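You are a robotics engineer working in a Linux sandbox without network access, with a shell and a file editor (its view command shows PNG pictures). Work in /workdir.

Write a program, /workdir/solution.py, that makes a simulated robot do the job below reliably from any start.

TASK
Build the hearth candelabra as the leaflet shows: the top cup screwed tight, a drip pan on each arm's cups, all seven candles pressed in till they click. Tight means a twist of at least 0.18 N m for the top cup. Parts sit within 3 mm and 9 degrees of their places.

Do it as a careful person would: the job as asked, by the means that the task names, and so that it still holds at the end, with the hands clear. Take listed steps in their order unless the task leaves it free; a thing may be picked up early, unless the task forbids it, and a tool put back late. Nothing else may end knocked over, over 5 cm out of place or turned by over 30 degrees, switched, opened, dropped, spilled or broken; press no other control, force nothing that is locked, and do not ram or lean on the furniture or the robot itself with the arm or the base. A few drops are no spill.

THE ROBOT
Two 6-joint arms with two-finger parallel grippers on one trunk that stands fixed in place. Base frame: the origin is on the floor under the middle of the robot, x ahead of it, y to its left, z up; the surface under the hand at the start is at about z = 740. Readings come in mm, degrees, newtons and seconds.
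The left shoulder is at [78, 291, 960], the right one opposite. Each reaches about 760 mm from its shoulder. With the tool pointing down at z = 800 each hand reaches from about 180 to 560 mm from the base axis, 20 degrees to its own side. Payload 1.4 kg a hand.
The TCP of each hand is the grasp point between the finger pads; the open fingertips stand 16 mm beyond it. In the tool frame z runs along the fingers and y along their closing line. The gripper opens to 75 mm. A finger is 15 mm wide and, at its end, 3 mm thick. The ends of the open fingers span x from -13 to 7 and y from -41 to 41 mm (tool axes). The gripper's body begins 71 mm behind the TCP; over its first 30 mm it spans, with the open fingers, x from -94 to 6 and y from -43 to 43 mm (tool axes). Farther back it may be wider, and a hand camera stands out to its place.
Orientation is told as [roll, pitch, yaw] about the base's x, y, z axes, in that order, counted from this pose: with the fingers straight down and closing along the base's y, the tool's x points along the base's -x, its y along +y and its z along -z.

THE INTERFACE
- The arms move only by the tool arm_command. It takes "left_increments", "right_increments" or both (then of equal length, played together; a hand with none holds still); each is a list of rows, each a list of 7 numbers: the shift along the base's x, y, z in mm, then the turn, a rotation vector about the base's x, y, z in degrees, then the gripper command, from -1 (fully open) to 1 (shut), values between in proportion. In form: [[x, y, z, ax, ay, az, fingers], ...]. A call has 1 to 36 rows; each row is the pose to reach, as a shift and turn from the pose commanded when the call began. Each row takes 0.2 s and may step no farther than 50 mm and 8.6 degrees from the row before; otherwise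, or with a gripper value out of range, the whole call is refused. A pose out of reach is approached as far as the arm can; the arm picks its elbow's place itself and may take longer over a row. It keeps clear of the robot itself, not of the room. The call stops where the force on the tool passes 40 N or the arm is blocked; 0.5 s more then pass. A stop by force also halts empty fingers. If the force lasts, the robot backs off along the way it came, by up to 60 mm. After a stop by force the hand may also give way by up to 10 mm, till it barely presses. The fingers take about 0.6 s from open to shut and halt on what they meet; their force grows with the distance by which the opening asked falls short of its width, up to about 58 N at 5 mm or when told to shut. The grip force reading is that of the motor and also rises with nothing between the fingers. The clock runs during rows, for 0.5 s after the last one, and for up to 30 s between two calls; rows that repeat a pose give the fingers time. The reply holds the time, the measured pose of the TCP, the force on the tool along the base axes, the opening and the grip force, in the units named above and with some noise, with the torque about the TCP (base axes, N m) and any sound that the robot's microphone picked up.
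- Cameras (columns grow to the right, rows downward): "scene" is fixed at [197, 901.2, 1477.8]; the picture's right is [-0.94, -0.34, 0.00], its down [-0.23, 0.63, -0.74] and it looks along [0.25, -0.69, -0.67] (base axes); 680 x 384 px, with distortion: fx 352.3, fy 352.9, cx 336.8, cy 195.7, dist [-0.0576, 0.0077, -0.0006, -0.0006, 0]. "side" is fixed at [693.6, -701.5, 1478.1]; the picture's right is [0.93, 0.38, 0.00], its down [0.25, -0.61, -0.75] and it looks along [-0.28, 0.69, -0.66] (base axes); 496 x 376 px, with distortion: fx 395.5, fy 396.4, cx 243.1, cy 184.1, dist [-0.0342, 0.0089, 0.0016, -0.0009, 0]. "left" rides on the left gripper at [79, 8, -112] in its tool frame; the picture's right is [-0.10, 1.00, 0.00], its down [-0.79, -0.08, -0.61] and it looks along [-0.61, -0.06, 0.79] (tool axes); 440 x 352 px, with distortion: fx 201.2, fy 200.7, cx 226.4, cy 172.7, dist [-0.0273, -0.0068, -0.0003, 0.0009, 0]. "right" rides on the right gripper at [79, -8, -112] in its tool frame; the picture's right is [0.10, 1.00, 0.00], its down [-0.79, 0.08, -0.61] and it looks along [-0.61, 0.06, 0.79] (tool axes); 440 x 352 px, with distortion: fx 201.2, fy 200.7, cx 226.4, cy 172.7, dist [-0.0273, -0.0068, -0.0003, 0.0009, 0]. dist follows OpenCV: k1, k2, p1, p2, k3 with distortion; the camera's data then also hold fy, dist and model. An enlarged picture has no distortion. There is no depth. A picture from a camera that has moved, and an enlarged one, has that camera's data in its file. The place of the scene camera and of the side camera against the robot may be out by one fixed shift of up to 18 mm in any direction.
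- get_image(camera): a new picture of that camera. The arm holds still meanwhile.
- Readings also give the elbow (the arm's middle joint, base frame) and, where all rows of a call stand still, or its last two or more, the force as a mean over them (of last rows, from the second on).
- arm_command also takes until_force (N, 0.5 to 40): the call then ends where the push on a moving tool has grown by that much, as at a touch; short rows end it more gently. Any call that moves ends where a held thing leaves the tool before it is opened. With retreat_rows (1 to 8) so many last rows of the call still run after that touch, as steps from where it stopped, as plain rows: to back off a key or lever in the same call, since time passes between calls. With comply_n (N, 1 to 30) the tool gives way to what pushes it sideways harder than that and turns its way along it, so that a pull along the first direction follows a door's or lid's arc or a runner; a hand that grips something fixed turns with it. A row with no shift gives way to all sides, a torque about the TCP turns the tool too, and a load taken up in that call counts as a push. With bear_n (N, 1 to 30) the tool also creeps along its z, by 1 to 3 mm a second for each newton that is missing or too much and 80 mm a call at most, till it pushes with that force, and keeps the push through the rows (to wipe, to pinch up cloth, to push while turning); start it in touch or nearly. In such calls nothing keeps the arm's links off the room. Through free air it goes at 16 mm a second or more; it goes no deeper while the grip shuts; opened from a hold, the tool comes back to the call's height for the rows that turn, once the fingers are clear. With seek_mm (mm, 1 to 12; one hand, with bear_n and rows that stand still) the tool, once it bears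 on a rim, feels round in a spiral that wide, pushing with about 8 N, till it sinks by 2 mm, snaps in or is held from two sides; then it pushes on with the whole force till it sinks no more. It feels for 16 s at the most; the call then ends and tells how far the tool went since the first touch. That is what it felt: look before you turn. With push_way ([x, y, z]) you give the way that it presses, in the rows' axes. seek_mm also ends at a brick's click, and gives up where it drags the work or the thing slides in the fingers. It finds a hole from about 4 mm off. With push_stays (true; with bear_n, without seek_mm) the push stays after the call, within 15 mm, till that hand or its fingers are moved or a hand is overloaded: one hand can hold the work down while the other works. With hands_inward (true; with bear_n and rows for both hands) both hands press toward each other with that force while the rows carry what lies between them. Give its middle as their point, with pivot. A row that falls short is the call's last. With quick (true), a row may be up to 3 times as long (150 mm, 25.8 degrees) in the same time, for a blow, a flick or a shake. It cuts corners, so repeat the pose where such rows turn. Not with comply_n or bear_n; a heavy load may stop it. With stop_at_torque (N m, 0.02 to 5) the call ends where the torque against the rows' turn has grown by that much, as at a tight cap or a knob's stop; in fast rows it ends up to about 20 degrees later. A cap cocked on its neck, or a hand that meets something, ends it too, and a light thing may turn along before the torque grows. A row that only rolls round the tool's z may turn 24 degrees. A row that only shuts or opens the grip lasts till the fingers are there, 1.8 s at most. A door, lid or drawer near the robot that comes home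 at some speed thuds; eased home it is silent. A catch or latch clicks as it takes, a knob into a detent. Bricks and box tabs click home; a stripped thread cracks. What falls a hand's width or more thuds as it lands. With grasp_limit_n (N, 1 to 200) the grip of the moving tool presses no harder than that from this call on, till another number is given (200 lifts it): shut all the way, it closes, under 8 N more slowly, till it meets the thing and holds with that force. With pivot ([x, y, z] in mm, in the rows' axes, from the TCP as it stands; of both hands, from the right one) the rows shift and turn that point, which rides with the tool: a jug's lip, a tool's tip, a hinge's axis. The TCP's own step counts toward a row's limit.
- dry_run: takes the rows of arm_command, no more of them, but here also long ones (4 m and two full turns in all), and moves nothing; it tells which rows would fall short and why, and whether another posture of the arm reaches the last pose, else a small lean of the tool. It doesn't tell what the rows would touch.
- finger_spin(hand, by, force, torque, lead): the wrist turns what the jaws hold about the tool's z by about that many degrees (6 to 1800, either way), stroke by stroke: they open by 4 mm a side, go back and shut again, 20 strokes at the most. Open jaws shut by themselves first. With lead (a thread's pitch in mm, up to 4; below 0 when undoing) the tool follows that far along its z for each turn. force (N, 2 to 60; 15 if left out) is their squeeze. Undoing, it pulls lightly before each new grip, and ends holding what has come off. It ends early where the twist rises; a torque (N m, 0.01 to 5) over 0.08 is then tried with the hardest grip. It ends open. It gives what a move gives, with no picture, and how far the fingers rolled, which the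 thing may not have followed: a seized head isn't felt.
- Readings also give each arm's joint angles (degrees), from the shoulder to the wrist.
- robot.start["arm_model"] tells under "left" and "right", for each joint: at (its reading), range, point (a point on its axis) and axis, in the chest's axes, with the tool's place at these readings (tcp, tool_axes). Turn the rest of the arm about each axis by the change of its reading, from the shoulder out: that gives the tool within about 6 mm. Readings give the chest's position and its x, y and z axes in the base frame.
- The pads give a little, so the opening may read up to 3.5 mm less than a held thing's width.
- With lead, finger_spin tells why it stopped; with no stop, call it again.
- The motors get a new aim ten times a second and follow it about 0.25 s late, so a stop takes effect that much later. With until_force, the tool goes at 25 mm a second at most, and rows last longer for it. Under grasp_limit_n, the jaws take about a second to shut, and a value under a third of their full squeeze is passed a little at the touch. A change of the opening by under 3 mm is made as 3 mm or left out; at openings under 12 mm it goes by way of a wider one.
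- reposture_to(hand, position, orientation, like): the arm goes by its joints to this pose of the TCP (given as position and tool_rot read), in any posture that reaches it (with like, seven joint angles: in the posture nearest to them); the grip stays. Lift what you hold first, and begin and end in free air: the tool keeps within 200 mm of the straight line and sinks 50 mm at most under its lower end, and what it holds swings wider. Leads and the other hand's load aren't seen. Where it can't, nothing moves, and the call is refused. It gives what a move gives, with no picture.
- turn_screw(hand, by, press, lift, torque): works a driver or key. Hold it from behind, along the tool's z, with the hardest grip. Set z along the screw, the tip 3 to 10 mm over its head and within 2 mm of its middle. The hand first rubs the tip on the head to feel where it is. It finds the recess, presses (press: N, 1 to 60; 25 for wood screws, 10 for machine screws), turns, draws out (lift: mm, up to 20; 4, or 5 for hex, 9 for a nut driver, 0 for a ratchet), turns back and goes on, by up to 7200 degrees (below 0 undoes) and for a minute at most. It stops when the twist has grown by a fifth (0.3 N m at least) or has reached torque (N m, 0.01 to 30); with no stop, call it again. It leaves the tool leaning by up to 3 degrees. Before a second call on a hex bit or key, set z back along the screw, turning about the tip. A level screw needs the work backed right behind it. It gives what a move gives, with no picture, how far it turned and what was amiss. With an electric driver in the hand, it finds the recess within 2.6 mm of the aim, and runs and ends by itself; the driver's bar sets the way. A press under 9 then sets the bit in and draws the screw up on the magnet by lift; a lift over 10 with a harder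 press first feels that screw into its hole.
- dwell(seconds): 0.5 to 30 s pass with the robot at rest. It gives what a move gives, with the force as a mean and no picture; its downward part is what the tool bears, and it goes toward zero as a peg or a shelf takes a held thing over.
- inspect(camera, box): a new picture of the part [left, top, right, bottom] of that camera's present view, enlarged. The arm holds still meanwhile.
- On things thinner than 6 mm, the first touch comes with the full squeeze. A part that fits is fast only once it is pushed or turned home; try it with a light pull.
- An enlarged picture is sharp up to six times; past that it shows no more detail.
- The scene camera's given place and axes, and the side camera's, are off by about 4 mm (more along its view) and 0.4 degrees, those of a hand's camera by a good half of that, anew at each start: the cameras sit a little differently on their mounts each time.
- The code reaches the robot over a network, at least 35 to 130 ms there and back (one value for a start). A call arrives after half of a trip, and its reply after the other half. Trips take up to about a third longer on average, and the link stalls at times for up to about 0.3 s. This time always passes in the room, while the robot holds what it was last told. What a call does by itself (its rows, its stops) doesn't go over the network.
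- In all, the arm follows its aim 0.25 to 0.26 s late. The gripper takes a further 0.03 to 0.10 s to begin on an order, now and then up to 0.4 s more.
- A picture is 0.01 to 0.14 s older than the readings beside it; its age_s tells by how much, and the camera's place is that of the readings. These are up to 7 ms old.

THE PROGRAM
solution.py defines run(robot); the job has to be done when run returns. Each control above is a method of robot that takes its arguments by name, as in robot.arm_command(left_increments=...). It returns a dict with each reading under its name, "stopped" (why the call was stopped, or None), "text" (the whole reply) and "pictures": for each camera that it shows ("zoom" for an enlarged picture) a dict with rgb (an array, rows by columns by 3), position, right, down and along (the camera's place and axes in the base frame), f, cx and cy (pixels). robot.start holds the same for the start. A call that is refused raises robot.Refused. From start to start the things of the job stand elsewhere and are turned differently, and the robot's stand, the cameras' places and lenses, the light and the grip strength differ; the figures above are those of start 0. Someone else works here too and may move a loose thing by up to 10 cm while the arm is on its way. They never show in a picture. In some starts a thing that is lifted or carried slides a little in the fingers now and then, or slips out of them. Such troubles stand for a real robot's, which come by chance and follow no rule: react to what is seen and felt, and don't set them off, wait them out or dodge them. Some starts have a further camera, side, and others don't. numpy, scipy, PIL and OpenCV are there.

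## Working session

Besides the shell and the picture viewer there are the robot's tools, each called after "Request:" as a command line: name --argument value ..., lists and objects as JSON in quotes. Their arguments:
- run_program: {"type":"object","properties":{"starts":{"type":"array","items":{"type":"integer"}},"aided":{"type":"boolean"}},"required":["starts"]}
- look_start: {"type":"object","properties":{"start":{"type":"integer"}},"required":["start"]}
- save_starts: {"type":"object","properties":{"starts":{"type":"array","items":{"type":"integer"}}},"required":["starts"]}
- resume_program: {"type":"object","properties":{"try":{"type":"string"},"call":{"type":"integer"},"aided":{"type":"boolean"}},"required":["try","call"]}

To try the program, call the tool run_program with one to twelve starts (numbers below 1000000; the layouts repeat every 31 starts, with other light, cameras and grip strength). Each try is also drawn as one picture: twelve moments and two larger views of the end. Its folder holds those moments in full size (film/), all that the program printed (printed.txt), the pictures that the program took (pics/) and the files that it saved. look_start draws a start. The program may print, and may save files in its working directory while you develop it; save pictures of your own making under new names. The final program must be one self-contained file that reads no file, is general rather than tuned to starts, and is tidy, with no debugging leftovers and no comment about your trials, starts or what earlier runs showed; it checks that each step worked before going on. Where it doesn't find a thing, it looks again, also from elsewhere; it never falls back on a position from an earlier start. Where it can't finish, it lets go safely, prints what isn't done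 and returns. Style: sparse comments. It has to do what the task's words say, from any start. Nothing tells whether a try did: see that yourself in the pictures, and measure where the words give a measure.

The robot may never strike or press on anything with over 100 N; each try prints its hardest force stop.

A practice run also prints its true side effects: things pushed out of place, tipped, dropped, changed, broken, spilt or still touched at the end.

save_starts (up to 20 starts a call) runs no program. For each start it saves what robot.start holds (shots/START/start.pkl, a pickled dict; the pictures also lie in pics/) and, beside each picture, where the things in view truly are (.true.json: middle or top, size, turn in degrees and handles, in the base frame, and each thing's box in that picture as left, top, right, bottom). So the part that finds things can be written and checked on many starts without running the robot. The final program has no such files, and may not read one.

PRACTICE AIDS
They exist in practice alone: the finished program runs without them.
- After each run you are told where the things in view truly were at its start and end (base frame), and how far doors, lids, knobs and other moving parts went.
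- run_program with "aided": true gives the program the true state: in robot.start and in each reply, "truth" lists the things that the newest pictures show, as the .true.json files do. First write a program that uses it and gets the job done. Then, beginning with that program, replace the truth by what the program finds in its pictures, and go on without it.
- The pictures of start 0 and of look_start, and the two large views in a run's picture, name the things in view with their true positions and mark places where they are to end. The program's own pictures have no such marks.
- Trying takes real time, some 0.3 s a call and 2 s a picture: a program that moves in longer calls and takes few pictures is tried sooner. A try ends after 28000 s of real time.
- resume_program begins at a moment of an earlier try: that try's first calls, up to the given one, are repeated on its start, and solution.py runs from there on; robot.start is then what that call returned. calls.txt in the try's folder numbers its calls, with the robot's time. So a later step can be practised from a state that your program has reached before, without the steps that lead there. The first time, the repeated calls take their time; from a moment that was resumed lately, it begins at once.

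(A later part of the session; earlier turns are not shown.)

```bash
cd /workdir && rm -rf tmp/src_036 && cp -r src tmp/src_036 && grep -E "TROUBLE|STOP [a-z_]* [^t]|REFIT|thud|crack" runs/036_*/notes.txt | cut -c1-190 | grep -v "torque" | head -60
```

```text
runs/036_start309/notes.txt:[232 454s] STOP arm_command stopped in row 5 (left hand): the held thing left the tool; the commanded pose is now the measured one
runs/036_start309/notes.txt:[232 454s] TROUBLE the long arm slipped out of the fingers
runs/036_start309/notes.txt:[664 1341s] STOP arm_command stopped in row 8 (right hand): the held thing left the tool; the commanded pose is now the measured one
runs/036_start309/notes.txt:[664 1341s] TROUBLE the drip pan slipped out of the fingers
runs/036_start309/notes.txt:[727 1454s] TROUBLE the drip pan has moved
runs/036_start310/notes.txt:[753 1522s] TROUBLE the candle on the medium arm isn't seen in the fingers
runs/036_start311/notes.txt:[653 1339s] TROUBLE a pose is out of reach
runs/036_start311/notes.txt:[716 1472s] TROUBLE a pose is out of reach
runs/036_start312/notes.txt:[529 1126s] TROUBLE the drip pan isn't where it was
runs/036_start313/notes.txt:[185 329s] TROUBLE the medium arm isn't where it was
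runs/036_start313/notes.txt:[286 537s] TROUBLE the top cup isn't in the fingers
runs/036_start313/notes.txt:[453 884s] STOP arm_command stopped in row 6 (left hand): the held thing left the tool; the commanded pose is now the measured one
runs/036_start313/notes.txt:[453 884s] SOUND ['heard: thud']
runs/036_start313/notes.txt:[453 884s] TROUBLE the drip pan slipped out of the fingers
runs/036_start313/notes.txt:[621 1237s] STOP arm_command stopped in row 11 (left hand): the held thing left the tool; the commanded pose is now the measured one
runs/036_start313/notes.txt:[621 1237s] TROUBLE the drip pan slipped out of the fingers
runs/036_start314/notes.txt:[195 342s] STOP arm_command stopped in row 5 (left hand): the held thing left the tool; the commanded pose is now the measured one
runs/036_start314/notes.txt:[195 342s] TROUBLE the sleeve slipped out of the fingers
runs/036_start314/notes.txt:[354 675s] STOP arm_command stopped in row 6 (right hand): the held thing left the tool; the commanded pose is now the measured one
runs/036_start314/notes.txt:[354 675s] TROUBLE the sleeve slipped out of the fingers
runs/036_start314/notes.txt:[705 1406s] STOP arm_command stopped in row 10 (right hand): the held thing left the tool; the commanded pose is now the measured one
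runs/036_start314/notes.txt:[705 1406s] TROUBLE the drip pan slipped out of the fingers
runs/036_start315/notes.txt:[583 1252s] TROUBLE something is in the hand's way
runs/036_start316/notes.txt:[194 348s] TROUBLE the foot has moved
runs/036_start320/notes.txt:[100 165s] TROUBLE the top cup isn't in the fingers
runs/036_start320/notes.txt:[120 185s] TROUBLE the top cup has moved
runs/036_start320/notes.txt:[160 272s] TROUBLE the top cup isn't in the fingers
runs/036_start320/notes.txt:[974 1916s] TROUBLE a pose is out of reach
```

View /workdir/runs/036_start320/film.png

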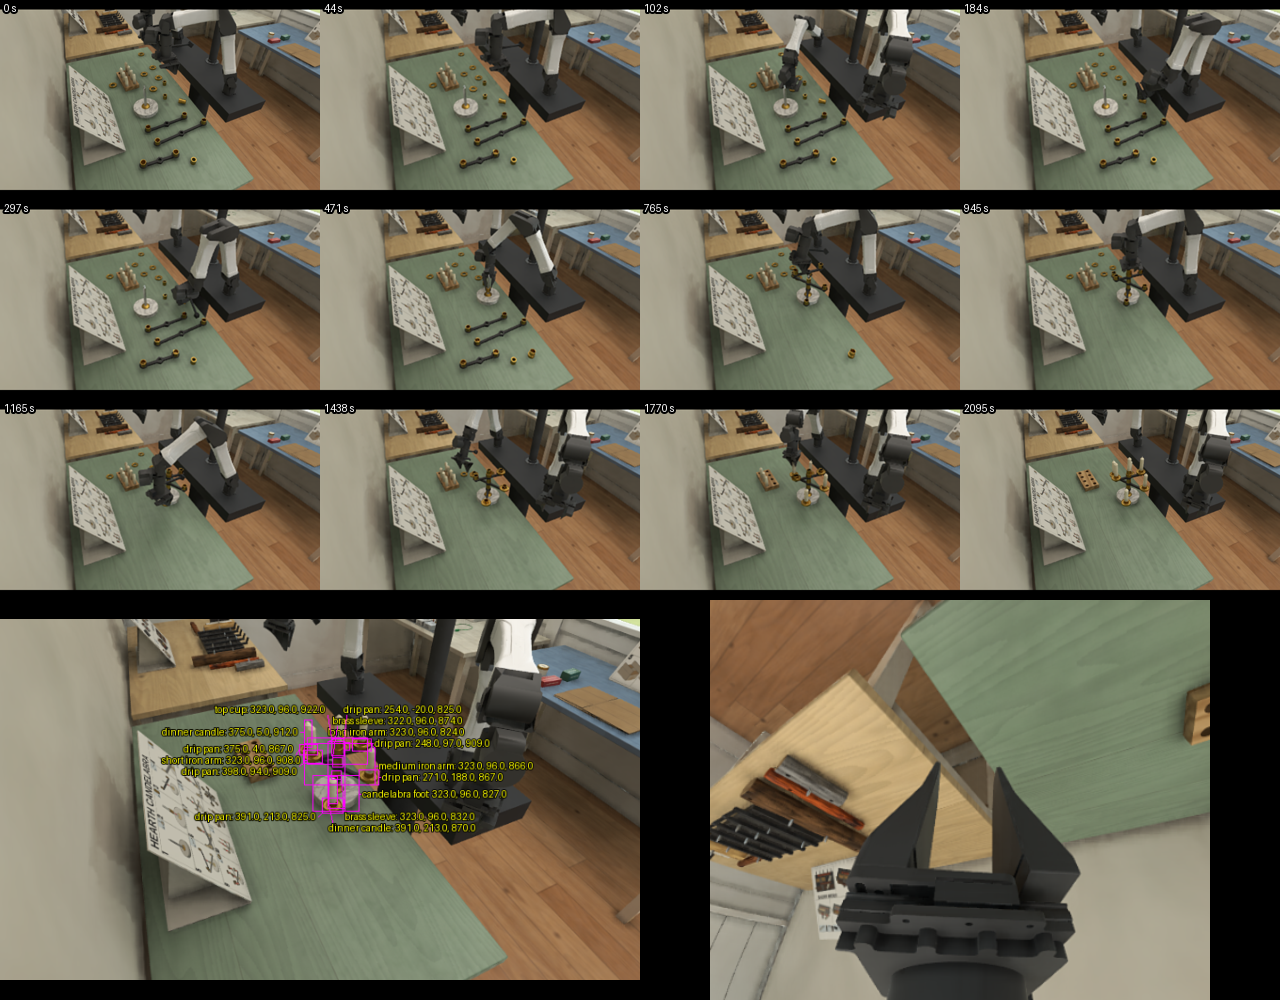

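```bash
cd /workdir && cat tmp/nn.sh; tmp/nn.sh 036_start310 742 775 170 | head -70
```

```text
#!/bin/bash
# nn.sh RUN from to
awk -F'[][ ]' -v a=$2 -v b=$3 '$2>=a && $2<=b' /workdir/runs/$1/notes.txt | grep -v resync | cut -c1-${4:-150}
[742 1516s]   fit candle sup 0.54 n 121 d [-1.3 -2.  -2.7  5.7 -5.  -0. ] sd [17.3 16.   2.  19.1 20.6  3.8]
[743 1518s]     slide r [367. -76. 988.] err [ 1.3  0.1  2.   0.2 -0.3 -0.1] F [-0.  0. -1.]
[744 1518s]   fit candle sup 0.44 n 232 d [ 1.2  1.5  3.7  0.4 -0.3 -0. ] sd [1.1 1.2 1.3 1.  1.  2.5]
[745 1518s]   fit candle sup 0.58 n 173 d [ 0.1  0.2  9.   2.3 -2.3 -0. ] sd [8.4 7.9 7.2 7.5 7.9 4.7]
[746 1518s]   fit candle sup 0.42 n 223 d [ 2.5  2.6  1.7 -0.9  1.5  0.1] sd [1.1 1.2 1.3 1.  1.  2.5]
[747 1518s]   fit candle sup 0.59 n 111 d [ 1.5  1.9  4.6 -1.5  1.2 -0. ] sd [17.2 15.8  3.7 19.  20.6  2.8]
[749 1522s]     travel r [369. -71. 980.] err [ 1.5 -0.5  3.9  0.5 -0.6 -0.4] F [-1.  0. -1.]
[750 1522s]   fit candle sup 0.85 n 186 d [-1.5 -1.3  8.3  2.8 -1.8  0. ] sd [1.1 1.1 1.4 1.  1.  2.6]
[750 1522s]   GATED
[751 1522s]   fit candle sup 0.51 n 159 d [  1.4   3.4 -12.  -11.5  11.2  -0. ] sd [8.3 8.  7.1 7.5 7.8 4.8]
[752 1522s]   fit candle sup 0.85 n 188 d [-1.4 -1.3  8.3  2.8 -1.8  0. ] sd [1.1 1.1 1.4 1.  1.  2.6]
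[752 1522s]   GATED
[753 1522s]   fit candle sup 0.32 n 151 d [-21.5 -27.   -1.7  32.5 -28.3   0.1] sd [17.1 16.2  2.1 19.3 20.3  2.8]
[753 1522s] TROUBLE the candle on the medium arm isn't seen in the fingers
[754 1525s]     slide r [ 370.  -72. 1024.] err [ 1.4  0.1  4.6  0.5 -0.6 -0.1] F [1. 0. 0.]
[755 1525s]   fit candle sup 0.84 n 188 d [-1.6 -1.4  8.3  2.8 -1.9  0. ] sd [1.4 1.4 1.6 1.3 1.3 2.7]
[757 1531s]     travel r [ 378. -181.  843.] err [-0.9  1.9  1.4  0.  -0.1  0.5] F [-1. -0. -1.]
[758 1531s]   fit candle sup 0.83 n 192 d [-0.7 -0.3  1.3  0.5 -0.2  0. ] sd [1.1 0.7 0.9 0.7 1.  2.5]
[759 1533s]     slide r [ 379. -181.  824.] err [-1.1  1.2  1.5  0.2 -0.2  0.2] F [-1. -1. -0.]
[760 1536s]     slide r [ 379. -181.  811.] err [-1.7  0.1  0.6  0.  -0.1  0.3] F [-1.  1. -1.]
[762 1538s]     fingers r 36.00 w 35.70
[763 1541s]     slide r [ 377. -180.  860.] err [ 1.7  1.1 -1.5 -0.   0.1 -0. ] F [ 1.  0. -0.]
[764 1541s]   fit candle sup 0.89 n 175 d [ 0.2  0.9 -0.  -0.   0.1  0. ] sd [11.3 11.1  3.   0.5  0.6  5. ]
[766 1544s]     travel r [ 379. -179.  910.] err [ 0.8  0.7 -2.2 -0.   0.1 -0. ] F [ 1.  0. -0.]
[767 1546s]     fingers r 75 w 74.90
[769 1546s]   fit foot sup 0.80 n 221 d [ 1.3 -0.5  0.9  0.3 -0.5  0. ] sd [4.9 4.2 1.8 0.3 0.4 1.3]
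[770 1546s]   fit rack sup 0.88 n 246 d [-1.5  1.  -1.1  0.   0.  -0. ] sd [4.1 4.3 1.3 0.2 0.3 2.2]
[770 1546s] FIT candle on the medium arm [ 378.8  -179.37  788.  ] right -0.33 0.00
[772 1549s]     travel r [ 379. -179.  860.] err [ 0.  -0.9  1.9 -0.1 -0.3 -0.3] F [-2. -1. -1.]
[773 1549s]   fit candle sup 0.89 n 273 d [-1.8  0.9 -0.3 -0.2  0.3  0. ] sd [2.9 2.4 1.2 0.3 0.3 5.2]
[774 1551s]     slide r [ 378. -178.  852.] err [-0.2 -1.5  1.4  0.1 -0.3 -0.2] F [-1. -1. -1.]
[775 1554s]     slide r [ 378. -178.  812.] err [-0.5 -1.2  2.   0.2 -0.3 -0.2] F [-1. -1.  1.]
```

```bash
cd /workdir && tmp/nn.sh 036_start311 640 662 170 | tail -40; echo ......; tmp/nn.sh 036_start311 708 722 170 | tail -25; echo .....;  tmp/nn.sh 036_start320 966 982 170 | tail -25
```

```text
[640 1317s]     settle r [368. 221. 957.] err [ 0.4  1.8  1.4  0.4 -0.3  0. ] F [-0. -1. -1.]
[641 1317s]   fit drip pan sup 0.73 n 1076 d [-0. -0.  0.  0.  0.  0.] sd [0.6 0.5 0.7 0.7 0.9 1.7]
[642 1317s]   fit short arm sup 0.70 n 698 d [ 0.6 -1.8 -0.3 -0.2  0.1 -0.5] sd [1.2 1.1 1.5 0.3 0.3 0.4]
[642 1317s]   aim [-0.28  3.51  1.92  0.58 -0.37  0.33] [0.48 0.35 0.25 0.3  0.31 1.68]
[643 1322s]     settle r [368. 221. 957.] err [ 0.4 -1.1 -3.3 -0.3  0.1 -0.1] F [-0. -2. -1.]
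[644 1322s]   fit drip pan sup 0.73 n 1092 d [ 0.   0.   0.   1.  -1.1  0. ] sd [0.6 0.5 0.7 0.7 0.9 1.7]
[645 1322s]   fit short arm sup 0.65 n 460 d [-0.4  0.3  0.7  0.1  0.1 -0.1] sd [1.1 1.  0.9 0.3 0.2 0.3]
[645 1322s]   aim [ 0.62 -1.52 -3.97  0.51 -0.92 -0.02] [0.45 0.33 0.23 0.29 0.29 1.75]
[647 1330s]     settle r [368. 221. 957.] err [-0.8  2.  -4.5  0.1  0.   0. ] F [ 1.  1. -0.]
[648 1330s]   fit drip pan sup 0.73 n 1110 d [ 0.1  0.   0.1  1.  -1.4 -0. ] sd [0.6 0.5 0.7 0.7 0.9 1.8]
[649 1330s]   fit short arm sup 0.69 n 389 d [ 3.1 -0.3  1.2  0.   0.  -0.2] sd [1.4 1.4 1.9 0.4 0.3 0.3]
[649 1330s]   aim [-3.45  2.66 -5.77  0.85 -1.11  0.31] [0.49 0.36 0.28 0.29 0.3  1.81]
[651 1339s]     settle r [369. 221. 957.] err [ 0.8  0.5 10.7  1.2 -0.7  0.1] F [0. 0. 0.]
[652 1339s]   fit drip pan sup 0.74 n 1127 d [ 0.   0.   0.   1.  -1.3 -0. ] sd [0.6 0.5 0.7 0.7 0.9 1.9]
[653 1339s]   fit short arm sup 0.75 n 672 d [ 9.   0.3  1.1  0.  -0.3 -0.4] sd [1.5 1.5 2.  0.4 0.3 0.3]
[653 1339s]   aim [-6.66  1.38  9.25  1.79 -1.29  0.69] [0.48 0.36 0.3  0.28 0.3  1.87]
[653 1339s] TROUBLE a pose is out of reach
[654 1341s]     slide r [ 363.  223. 1007.] err [  1.    0.5 -39.2   0.2  -0.1  -0. ] F [-2. -3. -2.]
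[655 1341s]   fit drip pan sup 0.75 n 1127 d [ 0.1  0.  -0.   0.1 -0.1 -0. ] sd [0.6 0.5 0.7 0.7 0.9 1.9]
[658 1352s]     travel r [277. -46. 791.] err [ 2.1 -3.  -1.2 -0.3  0.1 -0.7] F [0. 0. 0.]
[659 1352s]   fit drip pan sup 0.71 n 1128 d [-0. -0.  0. -0.  0.  0.] sd [0.4 0.7 0.7 0.9 0.7 2. ]
[660 1354s]     slide r [277. -46. 773.] err [-2.3 -3.6 -2.6 -0.7  0.6 -0.3] F [-1. -0. -0.]
[662 1362s]     settle r [277. -46. 773.] err [-0.7 -0.3  0.6  0.1  0.  -0.1] F [-0.  1. -0.]
......
[708 1460s]     slide r [ 222. -275.  799.] err [ 4.2  0.6  0.3 -0.  -0.3  0.1] F [ 1. -1. -1.]
[709 1460s]   fit drip pan sup 0.94 n 831 d [-0.4 -0.   0.5 -0.2  0.4 -0. ] sd [2.  0.7 2.1 1.6 2.9 1.5]
[712 1470s]     travel r [448.  89. 960.] err [ 3.1  0.6  5.2  0.9 -1.1  0.3] F [-2. -1. -2.]
[713 1470s]   fit drip pan sup 0.91 n 896 d [-0.  -0.   0.   0.   0.1  0. ] sd [0.3 0.7 0.8 1.1 0.8 1.6]
[714 1470s]   fit short arm sup 0.24 n 440 d [12.  -1.9  2.3 -0.4 -0.7  1.6] sd [2.7 2.5 2.5 0.5 0.5 1. ]
[715 1470s]   fit short arm sup 0.64 n 301 d [14.6 -0.5  1.  -0.  -0.5  0.6] sd [16.  13.5  2.5  0.5  0.5 10.1]
[715 1470s]   aim [-11.05   1.4    9.48   0.89  -0.72  -0.23] [0.25 0.27 1.08 0.55 0.51 1.62]
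[716 1472s]     slide r [462.  89. 963.] err [-10.8   0.8   1.9   0.9  -0.8  -0.3] F [-0. -0. -0.]
[716 1472s] TROUBLE a pose is out of reach
[717 1473s]     slide r [ 451.   90. 1005.] err [  4.3   1.3 -17.4   1.4  -2.3  -0. ] F [-3. -2. -2.]
[718 1473s]   fit drip pan sup 0.93 n 897 d [-0.   0.   0.   0.2  0.   0. ] sd [0.3 0.7 0.8 1.1 0.7 1.7]
[721 1486s]     travel r [298. -55. 789.] err [ 0.  -1.   1.3  0.3 -0.1 -0.6] F [-1. -1. -1.]
[722 1486s]   fit drip pan sup 0.94 n 897 d [ 0.   0.   0.  -0.1  0.   0. ] sd [0.3 0.6 0.8 1.  0.7 1.7]
.....
[966 1903s]   fit candle sup 0.66 n 171 d [ 0.8  0.8 -0.5  0.4 -0.6 -0. ] sd [0.9 1.  0.8 0.9 0.8 1.7]
[967 1903s]   fit short arm sup 0.79 n 490 d [ 0.3 -0.3 -0.2  0.1  0.   0.1] sd [1.2 1.2 1.1 0.3 0.3 0.3]
[967 1903s]   aim [ 2.26  3.34  7.12  1.24 -1.11  0.18] [0.45 0.54 0.6  0.5  0.43 1.75]
[968 1907s]     settle r [ 395.   98. 1007.] err [-0.   0.5 -1.   0.1  0.1  0. ] F [2. 3. 2.]
[969 1907s]   fit candle sup 0.84 n 169 d [ 0.5  0.6  0.1  1.9 -1.7 -0. ] sd [0.9 1.  0.8 0.9 0.9 1.8]
[970 1907s]   fit short arm sup 0.81 n 431 d [ 0.5 -0.1  0.4  0.1 -0.   0. ] sd [0.9 1.1 1.3 0.3 0.2 0.2]
[970 1907s]   aim [ 0.67  2.02 -0.82  1.53 -1.21  0.  ] [0.44 0.53 0.62 0.41 0.36 1.79]
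[972 1916s]     settle r [ 396.   99. 1007.] err [ 0.5  0.7  1.6  0.7 -0.5  0. ] F [-1. -1. -2.]
[973 1916s]   fit candle sup 0.82 n 173 d [ 0.4  0.5 -0.4  0.4 -0.4 -0. ] sd [0.9 1.  0.8 0.9 0.8 1.8]
[974 1916s]   fit short arm sup 0.82 n 436 d [ 0.1 -0.  -0.   0.1  0.  -0. ] sd [1.3 1.5 1.6 0.3 0.3 0.2]
[974 1916s]   aim [ 1.51  2.09  1.5   1.01 -0.85  0.03] [0.44 0.53 0.66 0.42 0.37 1.85]
[974 1916s] TROUBLE a pose is out of reach
[975 1918s]     slide r [ 396.   99. 1048.] err [  0.6  -0.4 -40.    0.   -0.   -0. ] F [1. 2. 1.]
[976 1918s]   fit candle sup 0.83 n 173 d [ 0.2  0.3 -0.2  0.1 -0.1 -0. ] sd [0.9 1.  0.8 0.9 0.8 1.9]
[978 1927s]     travel r [ 360. -140.  843.] err [-1.7 -0.9 -3.3 -0.4  0.6  0.4] F [ 1. -0. -2.]
[979 1927s]   fit candle sup 0.79 n 172 d [ 0.3  0.2 -0.2  0.  -0.   0. ] sd [1.1 0.7 0.8 0.7 1.  2. ]
[980 1928s]     slide r [ 360. -140.  825.] err [-2.9 -1.7 -1.6 -0.6  0.7  0.4] F [-1. -1. -1.]
[981 1932s]     settle r [ 360. -140.  825.] err [-0.8  0.1  1.  -0.2  0.2  0.1] F [-0. -0. -1.]
[982 1934s]     slide r [ 360. -140.  812.] err [-1.8 -0.7  1.  -0.3  0.6  0. ] F [ 0. -1.  2.]
```

```bash
cd /workdir && cat src/a_geom.py src/b_shapes.py src/c_vision.py
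```

```text
import collections
import contextlib
import functools
import itertools
import math

import cv2
import numpy as np
from scipy.sparse.csgraph import dijkstra
from scipy.spatial import ConvexHull, cKDTree
from scipy.spatial.transform import Rotation

UP = np.array([0.0, 0.0, 1.0])
TOOL_DOWN = np.diag([-1.0, 1.0, -1.0])
SIDE = {"left": 1.0, "right": -1.0}


def vec(*values):
    return np.array(values, float)


def unit(v):
    return v / (np.linalg.norm(v) + 1e-12)


def wrap(angle, period=360.0):
    return (angle + period / 2) % period - period / 2


def turn(rotvec):
    """Rotation matrix of a rotation vector in degrees."""
    return cv2.Rodrigues(np.radians(np.asarray(rotvec, float)))[0]


def rotvec_of(R):
    return np.degrees(Rotation.from_matrix(R).as_rotvec())


def about(axis, angle):
    """Rotation matrices about one axis, for an angle or an array of them."""
    k = "xyz".index(axis)
    i, j = (k + 1) % 3, (k + 2) % 3
    R = np.zeros(np.shape(angle) + (3, 3))
    R[..., i, i] = R[..., j, j] = np.cos(np.radians(angle))
    R[..., j, i] = np.sin(np.radians(angle))
    R[..., i, j], R[..., k, k] = -R[..., j, i], 1
    return R


def heading(angle):
    return vec(math.cos(math.radians(angle)), math.sin(math.radians(angle)), 0)


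def bearing(v):
    return np.degrees(np.arctan2(v[..., 1], v[..., 0]))


def align(a, b):
    """The smallest rotation that takes direction a to direction b."""
    axis = np.cross(a, b)
    return turn(unit(axis) * math.degrees(math.atan2(np.linalg.norm(axis), a @ b)))


def pose(p, R=np.eye(3)):
    T = np.zeros(np.broadcast_shapes(np.shape(p)[:-1], R.shape[:-2]) + (4, 4))
    T[..., :3, :3], T[..., :3, 3], T[..., 3, 3] = R, p, 1
    return T


def inv(T):
    return pose(-T[:3, :3].T @ T[:3, 3], T[:3, :3].T)


def apply(T, points):
    if T.ndim == 2:
        return np.asarray(points) @ T[:3, :3].T + T[:3, 3]
    return points @ T[..., :3, :3].swapaxes(-1, -2) + T[..., None, :3, 3]


def shifted(T, by):
    return pose(T[..., :3, 3] + by, T[..., :3, :3])


def raised(T, by):
    return shifted(T, np.asarray(by)[..., None] * UP)


def spun(angle):
    return pose((0, 0, 0), about("z", angle))


def apart(a, b):
    return np.linalg.norm(a[:3, 3] - b[:3, 3])


def tool_pose(p, yaw, lean):
    """Closing line level; the fingers lean towards the bearing `yaw`, with the camera behind them."""
    return pose(p, about("z", yaw) @ about("y", -lean) @ TOOL_DOWN)


# ---------------------------------------------------------------- arm kinematics

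JOINT_RANGE = np.array([[-148, 148], [-88, 118], [26, 175], [-88, 88], [-88, 88], [-118, 118]], float)
UPPER_ARM, FOREARM, FOREARM_RISE = 264.0, math.hypot(245, 60), math.degrees(math.atan2(60, 245))
WRIST_LINK, WRIST_TO_TCP = 74.0, vec(44.0, 0.0, 166.3)


def shoulder(side):
    return vec(60.0, 300.0 * SIDE[side], 960.0)


def links(side, q):
    """Origins and axes of the six joints, and the tool pose."""
    q1, q2, q3, q4, q5, q6 = np.moveaxis(q, -1, 0)
    R1 = about("z", q1)
    p2 = shoulder(side) + 20 * R1[..., 0]
    p3 = p2 + R1 @ about("y", q2) @ vec(0, 0, UPPER_ARM)
    p4 = p3 + R1 @ about("y", q2 + q3 - 90) @ vec(245, 0, 60)
    R4 = R1 @ about("y", q2 + q3 + q4 - 180)
    p5 = p4 - WRIST_LINK * R4[..., 2]
    R5 = R4 @ about("x", q5)
    R = R5 @ about("z", q6) @ TOOL_DOWN
    origins = np.stack([p2 - 20 * R1[..., 0], p2, p3, p4, p5, p5], -2)
    axes = np.stack([R1[..., 2], R1[..., 1], R1[..., 1], R1[..., 1], R4[..., 0], R5[..., 2]], -2)
    return origins, axes, pose(p5 + R @ WRIST_TO_TCP, R)


def joints_for(side, T):
    """Joint angles that give the tool pose; out of their range where the pose is out of reach."""
    x, y, z = np.moveaxis(T[..., :3, 3] - T[..., :3, :3] @ WRIST_TO_TCP - shoulder(side), -1, 0)
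    az = np.arctan2(y, x)
    M = about("z", -np.degrees(az)) @ T[..., :3, :3] @ TOOL_DOWN
    pitch = np.arctan2(M[..., 0, 2], M[..., 2, 2])
    swing = -np.arcsin(np.clip(M[..., 1, 2], -1, 1))
    roll = np.arctan2(M[..., 1, 0], M[..., 1, 1])
    r, z = np.hypot(x, y) - 20 + WRIST_LINK * np.sin(pitch), z + WRIST_LINK * np.cos(pitch)
    d = np.clip(np.hypot(r, z), 40, UPPER_ARM + FOREARM - 0.01)
    q2 = np.arctan2(r, z) - np.arccos((UPPER_ARM ** 2 + d * d - FOREARM ** 2) / (2 * UPPER_ARM * d))
    q3 = np.arccos((d * d - UPPER_ARM ** 2 - FOREARM ** 2) / (2 * UPPER_ARM * FOREARM)) + math.radians(FOREARM_RISE)
    return np.degrees(np.stack([az, q2, q3, pitch + np.pi - q2 - q3, swing, roll], -1))


def joint_margin(q):
    """Degrees left to the nearest joint stop or to the stretched elbow."""
    return np.minimum(q - JOINT_RANGE[:, 0], JOINT_RANGE[:, 1] - q).min(-1)
# ---------------------------------------------------------------- shapes of the parts

HEX_NORMALS = np.array([heading(a)[:2] for a in (0, 60, 120)])


class Turned:
    """A solid given by its (radius, height) outline; round, or hexagonal with the radius taken to a flat."""

    def __init__(self, outline, at=(0, 0, 0), hexagon=False, brass=False, plain=()):
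        self.outline = np.array(outline, float)
        self.at, self.hexagon, self.brass, self.plain = vec(*at), hexagon, brass, plain
        self.top, self.bottom = self.outline[:, 1].max(), self.outline[:, 1].min()
        self.radius = self.outline[:, 0].max() * (1.155 if hexagon else 1.0)
        self.mask = np.zeros((int((self.top - self.bottom) * 10) + 9, int(self.radius * 10) + 9), np.uint8)
        corners = np.round((self.outline - [0, self.bottom]) * 10 + [0, 4]).astype(np.int32)
        cv2.fillPoly(self.mask, [corners], 1)
        self.mask = cv2.erode(self.mask, np.ones((5, 5), np.uint8)) > 0

    def contains(self, p):
        p = p - self.at
        r = np.abs(p[..., :2] @ HEX_NORMALS.T).max(-1) if self.hexagon else np.hypot(p[..., 0], p[..., 1])
        rows = np.clip((p[..., 2] - self.bottom) * 10 + 4.5, 0, self.mask.shape[0] - 1).astype(int)
        return self.mask[rows, np.minimum(r * 10 + 0.5, self.mask.shape[1] - 1).astype(int)]

    def bounds(self):
        return self.at + (-self.radius, -self.radius, self.bottom), self.at + (self.radius, self.radius, self.top)

    def ring(self, r, z, n):
        a = np.radians(30 + 60 * np.arange(6)) if self.hexagon else np.arange(n) * 2 * np.pi / n
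        r = r * (1.1547 if self.hexagon else 1.0)
        return self.at + np.c_[r * np.cos(a), r * np.sin(a), np.full(len(a), z)]

    def edges(self, eye, step):
        """Points and tangents of the creases and of the outline as seen from `eye`."""
        out = []
        view = eye - self.at
        for i, (r, z) in enumerate(self.outline):
            r1, z1 = self.outline[(i + 1) % len(self.outline)]
            if r > 0 and i not in self.plain:
                ring = self.ring(r, z, max(12, int(6.3 * r / step)))
                if self.hexagon:
                    out += [segment(a, b, step) for a, b in zip(ring, np.roll(ring, 1, 0))]
                else:
                    out.append(np.c_[ring, np.cross(UP, ring - self.at) / r])
            if min(r, r1) <= 0 or z1 - z < 2.5:
                continue
            if self.hexagon:
                out += [segment(a, b, step) for a, b in zip(self.ring(r, z, 6), self.ring(r1, z1, 6))]
                continue
            c = (r + (r1 - r) / (z1 - z) * (view[2] - z)) / max(math.hypot(view[0], view[1]), 1e-6)
            if abs(c) < 1:
                for sign in (-1, 1):
                    d = heading(bearing(view) + sign * math.degrees(math.acos(c)))
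                    out.append(segment(self.at + d * r + z * UP, self.at + d * r1 + z1 * UP, step))
        return out

    def hulls(self):
        """Convex pieces that together cover the solid."""
        pairs = zip(self.outline, np.roll(self.outline, -1, 0))
        return [np.r_[self.ring(*a, 24), self.ring(*b, 24)] for a, b in pairs if b[1] > a[1]]


class Convex:
    """The hull of some corners, with the lines that show as edges."""

    brass = False

    def __init__(self, corners, lines=()):
        self.corners, self.lines = np.array(corners, float), [np.array(line, float) for line in lines]
        self.planes = np.unique(ConvexHull(self.corners).equations.round(4), axis=0)

    def contains(self, p):
        return (p @ self.planes[:, :3].T + self.planes[:, 3] < -0.2).all(-1)

    def bounds(self):
        return self.corners.min(0), self.corners.max(0)

    def edges(self, eye, step):
        return [segment(a, b, step) for line in self.lines for a, b in zip(line, line[1:])]

    def hulls(self):
        return [self.corners]


def block(xs, ys, zs, sharp=""):
    """A box whose edges along the axes named in `sharp` show."""
    corners = np.array(list(itertools.product(xs, ys, zs)), float)
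    pairs = [(a, b) for a, b in itertools.combinations(corners, 2) if (a != b).sum() == 1]
    return Convex(corners, [(a, b) for a, b in pairs if "xyz"[np.argmax(a != b)] in sharp])


def segment(a, b, step):
    n = max(2, int(np.linalg.norm(b - a) / step))
    t = (np.arange(n)[:, None] + 0.5) / n
    return np.c_[a + t * (b - a), np.tile(unit(b - a), (n, 1))]


def hidden(points, eye, solids, T=np.eye(4)):
    """Which of the points are behind the solids (at pose T) when seen from `eye`."""
    to_local = inv(T)
    points, eye = apply(to_local, points), apply(to_local, eye)
    rays = eye - points
    length = np.linalg.norm(rays, axis=1)
    rays = rays / length[:, None]
    out = np.zeros(len(points), bool)
    safe = np.where(np.abs(rays) < 1e-9, 1e-9, rays)
    for solid in solids:
        low, high = solid.bounds()
        a, b = (low - points) / safe, (high - points) / safe
        enter = np.maximum(np.minimum(a, b).max(1), 0.3)
        leave = np.minimum(np.maximum(a, b).min(1), length)
        k = np.flatnonzero((leave > enter) & ~out)
        if len(k):
            t = enter[k, None] + (leave - enter)[k, None] * np.linspace(0, 1, 40) ** 1.6
            out[k] = solid.contains(points[k, None] + t[..., None] * rays[k, None]).any(1)
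    return out
# ---------------------------------------------------------------- pictures and model fitting

class Picture:
    """An undistorted picture with the camera pose `T` (x right, y down, z along the view)."""

    def __init__(self, data):
        self.f, self.centre = float(data["f"]), vec(data["cx"], data["cy"])
        self.rgb = np.asarray(data["rgb"])
        self.size = vec(self.rgb.shape[1], self.rgb.shape[0])
        if data.get("dist") is not None:
            K = np.array([[self.f, 0, self.centre[0]], [0, data.get("fy", self.f), self.centre[1]], [0, 0, 1]])
            square = np.array([[self.f, 0, self.centre[0]], [0, self.f, self.centre[1]], [0, 0, 1]])
            self.rgb = cv2.undistort(self.rgb, K, np.array(data["dist"], float), None, square)
        u, _, vt = np.linalg.svd(np.array([data["right"], data["down"], data["along"]], float).T)
        self.T = pose(data["position"], u @ vt)
        self.image = self.rgb.astype(np.float32)
        self.smooth = cv2.GaussianBlur(self.image, (0, 0), 0.8)
        self.level = cv2.GaussianBlur(self.image.mean(2), (0, 0), 4) + 25

    @property
    def eye(self):
        return self.T[:3, 3]

    def project(self, points):
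        p = (np.asarray(points) - self.eye) @ self.T[:3, :3]
        return self.centre + self.f * p[..., :2] / np.maximum(p[..., 2:], 1.0)

    def ray(self, pixel):
        p = (np.asarray(pixel, float) - self.centre) / self.f
        return np.concatenate([p, np.ones_like(p[..., :1])], -1) @ self.T[:3, :3].T

    def on_level(self, pixel, z):
        d = self.ray(pixel)
        return self.eye + d * (z - self.eye[2]) / np.minimum(d[..., 2:], -1e-3)

    def sees(self, points, margin=3.0):
        uv = self.project(points)
        ahead = (np.asarray(points) - self.eye) @ self.T[:3, 2] > 10
        return ahead & ((uv > margin) & (uv < self.size - 1 - margin)).all(-1)

    def scale(self, point):
        """Pixels per millimetre at a point."""
        return self.f / max((point - self.eye) @ self.T[:3, 2], 20.0)


def sample(image, uv):
    uv = uv.astype(np.float32)
    return cv2.remap(image, uv[..., 0], uv[..., 1], cv2.INTER_LINEAR, borderMode=cv2.BORDER_REPLICATE)


def visible_edges(pic, solids, T, blockers=(), spacing=5.0):
    """Edge points and tangents, in the part's own frame, that the picture can show."""
    eye = apply(inv(T), pic.eye)
    centre = apply(T, np.mean([sum(s.bounds()) / 2 for s in solids], 0))
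    step = spacing / pic.scale(centre)
    E = np.concatenate([e for s in solids for e in s.edges(eye, step)])
    E = E[pic.sees(apply(T, E[:, :3]))]
    E = E[~hidden(E[:, :3], eye, solids)]
    for other, where in blockers:
        E = E[~hidden(apply(T, E[:, :3]), pic.eye, other, where)]
    return E


def in_picture(pic, E, T):
    P = apply(T, E[:, :3])
    uv = pic.project(P)
    t = pic.project(P + 0.05 * E[:, 3:] @ T[:3, :3].T) - uv
    t /= np.linalg.norm(t, axis=1, keepdims=True) + 1e-12
    return P, uv, t[:, ::-1] * [1, -1]


def edge_offsets(pic, uv, normal, reach):
    """For each point, how far along its normal the nearest clear edge lies, and how clear it is."""
    s = np.arange(-math.ceil(reach) - 2, math.ceil(reach) + 2.1, 0.5)
    line = uv[:, None] + s[None, :, None] * normal[:, None]
    along = (normal[:, ::-1] * [1, -1])[:, None]
    profile = sum(sample(pic.smooth, line + k * along) for k in (-2, 0, 2)) / 3
    slope = np.linalg.norm(profile[:, 2:] - profile[:, :-2], axis=2) / sample(pic.level, uv[:, None])
    s = s[1:-1]
    peak = (slope[:, 1:-1] >= slope[:, :-2]) & (slope[:, 1:-1] > slope[:, 2:]) & (np.abs(s[1:-1]) <= reach)
    merit = peak * slope[:, 1:-1] / (slope[:, 1:-1] + 0.08) * np.exp(-(s[1:-1] / reach) ** 2)
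    i, k = np.arange(len(uv)), merit.argmax(1) + 1
    a, b, c = slope[i, k - 1], slope[i, k], slope[i, k + 1]
    offset = s[k] + 0.25 * np.clip((c - a) / np.maximum(2 * b - a - c, 1e-9), -1, 1)
    return offset, (merit.max(1) > 0) * b * b / (b * b + 0.05 ** 2)


class Fit:
    """A fitted pose; `support` is the share of the expected edges that the picture shows."""

    def __init__(self, T, support=0.0, count=0, information=np.zeros((6, 6))):
        self.T, self.support, self.count, self.information = T, support, count, information


def displaced(T, pivot, twist):
    """The pose shifted, and turned about its own point `pivot`."""
    at = apply(T, pivot)
    return pose(at + twist[:3], turn(twist[3:])) @ pose(-at) @ T


def twist_to(T, pivot, other):
    return np.r_[apply(other, pivot) - apply(T, pivot), rotvec_of(other[:3, :3] @ T[:3, :3].T)]


def refine(pic, solids, T, pivot, prior, stiffness, blockers=(), reaches=(8, 6, 4, 3, 2, 2, 1.5)):
    """Moves a pose till the model's edges lie on the picture's, while a spring draws it to the prior."""
    for n, reach in enumerate(reaches):
        if n in (0, 3):
            E = visible_edges(pic, solids, T, blockers)
            if len(E) < 20:
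                return Fit(T)
        P, uv, normal = in_picture(pic, E, T)
        offset, clear = edge_offsets(pic, uv, normal, reach)
        depth = (P - pic.eye) @ pic.T[:3, 2]
        pull = np.c_[normal * pic.f, -(normal * (uv - pic.centre)).sum(1)] / depth[:, None] @ pic.T[:3, :3].T
        J = np.c_[pull, np.radians(np.cross(P - apply(T, pivot), pull))]
        back, step = twist_to(T, pivot, prior), np.zeros(6)
        for width in (reach, reach * 0.6, reach * 0.4):
            weight = clear / (1 + ((offset - J @ step) / width) ** 2) ** 2 / (reach * reach)
            information = J.T @ (J * weight[:, None])
            step = np.linalg.solve(information + stiffness, J.T @ (weight * offset) + stiffness @ back)
        T = displaced(T, pivot, step)
    return Fit(T, float((clear * (np.abs(offset - J @ step) < 1.0)).sum() / max(len(E), 60)), len(E), information)


def edge_field(pic, shrink):
    """Edge direction (as a doubled angle) weighted by how clear the edge is."""
    image = cv2.resize(pic.image, None, fx=1 / shrink, fy=1 / shrink, interpolation=cv2.INTER_AREA)
    level = cv2.resize(pic.level, image.shape[1::-1], interpolation=cv2.INTER_AREA)[..., None]
    gx, gy = (cv2.Sobel(image, cv2.CV_32F, *d, ksize=3) / (8 * level) for d in ((1, 0), (0, 1)))
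    field = np.dstack([(gx * gx - gy * gy).sum(2), 2 * (gx * gy).sum(2)])
    return cv2.GaussianBlur(field / (np.linalg.norm(field, axis=2, keepdims=True) + 0.05 ** 2), (0, 0), 0.7)


def search(pic, solids, guesses, reach, blockers=(), shrink=2):
    """Slides each guessed pose up to `reach` mm across the view; gives (score, pose), the best first."""
    field = edge_field(pic, shrink)
    found = []
    for T in guesses:
        E = visible_edges(pic, solids, T, blockers, 2.5 * shrink)
        if len(E) < 12:
            continue
        P, uv, n = in_picture(pic, E, T)
        middle = P.mean(0)
        span = int(min(reach * pic.scale(middle) / shrink, 150)) + 1
        at = np.round((uv + 0.5) / shrink - 0.5).astype(int)
        low, high = at.min(0), at.max(0) + 1
        template = np.zeros((high[1] - low[1], high[0] - low[0], 2), np.float32)
        np.add.at(template, (at[:, 1] - low[1], at[:, 0] - low[0]), np.c_[n[:, 0] ** 2 - n[:, 1] ** 2, 2 * n.prod(1)])
        padded = np.pad(field, ((span + 2, span + 2), (span + 2, span + 2), (0, 0)))
        window = padded[low[1] + 2:high[1] + 2 * span + 2, low[0] + 2:high[0] + 2 * span + 2]
        _, score, _, where = cv2.minMaxLoc(cv2.matchTemplate(window, template, cv2.TM_CCORR))
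        new = unit(pic.ray(pic.project(middle) + (vec(*where) - span) * shrink))
        moved = pic.eye + new * np.linalg.norm(middle - pic.eye) - middle
        found.append((score / (len(E) + 10), shifted(T, moved)))
    return sorted(found, key=lambda item: -item[0])


def deviation(spread):
    return math.sqrt(spread.diagonal()[:3].max())


def locate(pic, solids, T, pivot, spread, blockers=(), is_round=False, reach=np.inf):
    """The best fit of a model that is expected at pose T; `spread` is the covariance of that at the pivot."""
    axis = np.r_[0, 0, 0, T[:3, 2]] * is_round
    flat = np.eye(6) - np.outer(axis, axis)
    spread = flat @ spread @ flat + np.diag(vec(0.5, 0.5, 0.5, 0.2, 0.2, 0.2) ** 2)
    view = unit(apply(T, pivot) - pic.eye)
    errors = 1.2 * np.random.default_rng(0).multivariate_normal(np.zeros(6), spread, 12)
    guesses = [displaced(T, pivot, np.r_[view * (view @ e[:3]), e[3:]]) for e in [np.zeros(6), *errors, *-errors]]
    found = search(pic, solids, guesses, min(reach, 3.5 * deviation(spread)), blockers, 3)
    stiffness = np.linalg.inv(4 * spread)
    fits = [refine(pic, solids, start, pivot, T, stiffness, blockers) for _, start in found[:3]]
    return max(fits, key=lambda fit: fit.support, default=Fit(T))


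# ---------------------------------------------------------------- colours and outlines

def tints(pic):
    red, green, blue = np.moveaxis(np.log(pic.smooth + 6), 2, 0)
    return np.dstack([green - red, green - blue, green])


def colour_masks(pic, table_tint):
    """Sorts the pixels by their tint against the table's."""
    a, b, light = np.moveaxis(tints(pic) - table_tint, 2, 0)
    brass = (b > 0.28) & (b > -0.9 * a) & (light > -1.5)
    wood = (a < -0.3) & ~brass & (light > -1)
    return {"table": (np.abs(a) < 0.09) & (np.abs(b) < 0.12) & (light > -1), "brass": brass, "wood": wood,
            "pale": (a < -0.09) & ~brass & ~wood & (light > -0.5)}


def morph(mask, how, pixels):
    kernel = cv2.getStructuringElement(cv2.MORPH_ELLIPSE, (2 * int(pixels) + 1,) * 2)
    return cv2.morphologyEx(mask.astype(np.uint8), how, kernel) > 0


def filled(pic, outlines):
    mask = np.zeros(pic.rgb.shape[:2], np.uint8)
    for outline in outlines:
        cv2.fillConvexPoly(mask, cv2.convexHull(np.round(outline).astype(np.int32)), 1)
    return mask > 0


def cover(pic, items):
    """The pixels that are covered by some (solids, pose) pairs."""
    pieces = (apply(T, hull) for solids, T in items for solid in solids for hull in solid.hulls())
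    return filled(pic, (pic.project(P) for P in pieces if ((P - pic.eye) @ pic.T[:3, 2] > 5).any()))


def blobs(mask):
    """The pixels of each patch of a mask, the largest first."""
    count, labels = cv2.connectedComponents(morph(mask, cv2.MORPH_OPEN, 1).astype(np.uint8))
    return sorted((np.argwhere(labels == k)[:, ::-1] for k in range(1, count)), key=len, reverse=True)


def share(mask, pixels):
    return mask[pixels[:, 1], pixels[:, 0]].mean()
```

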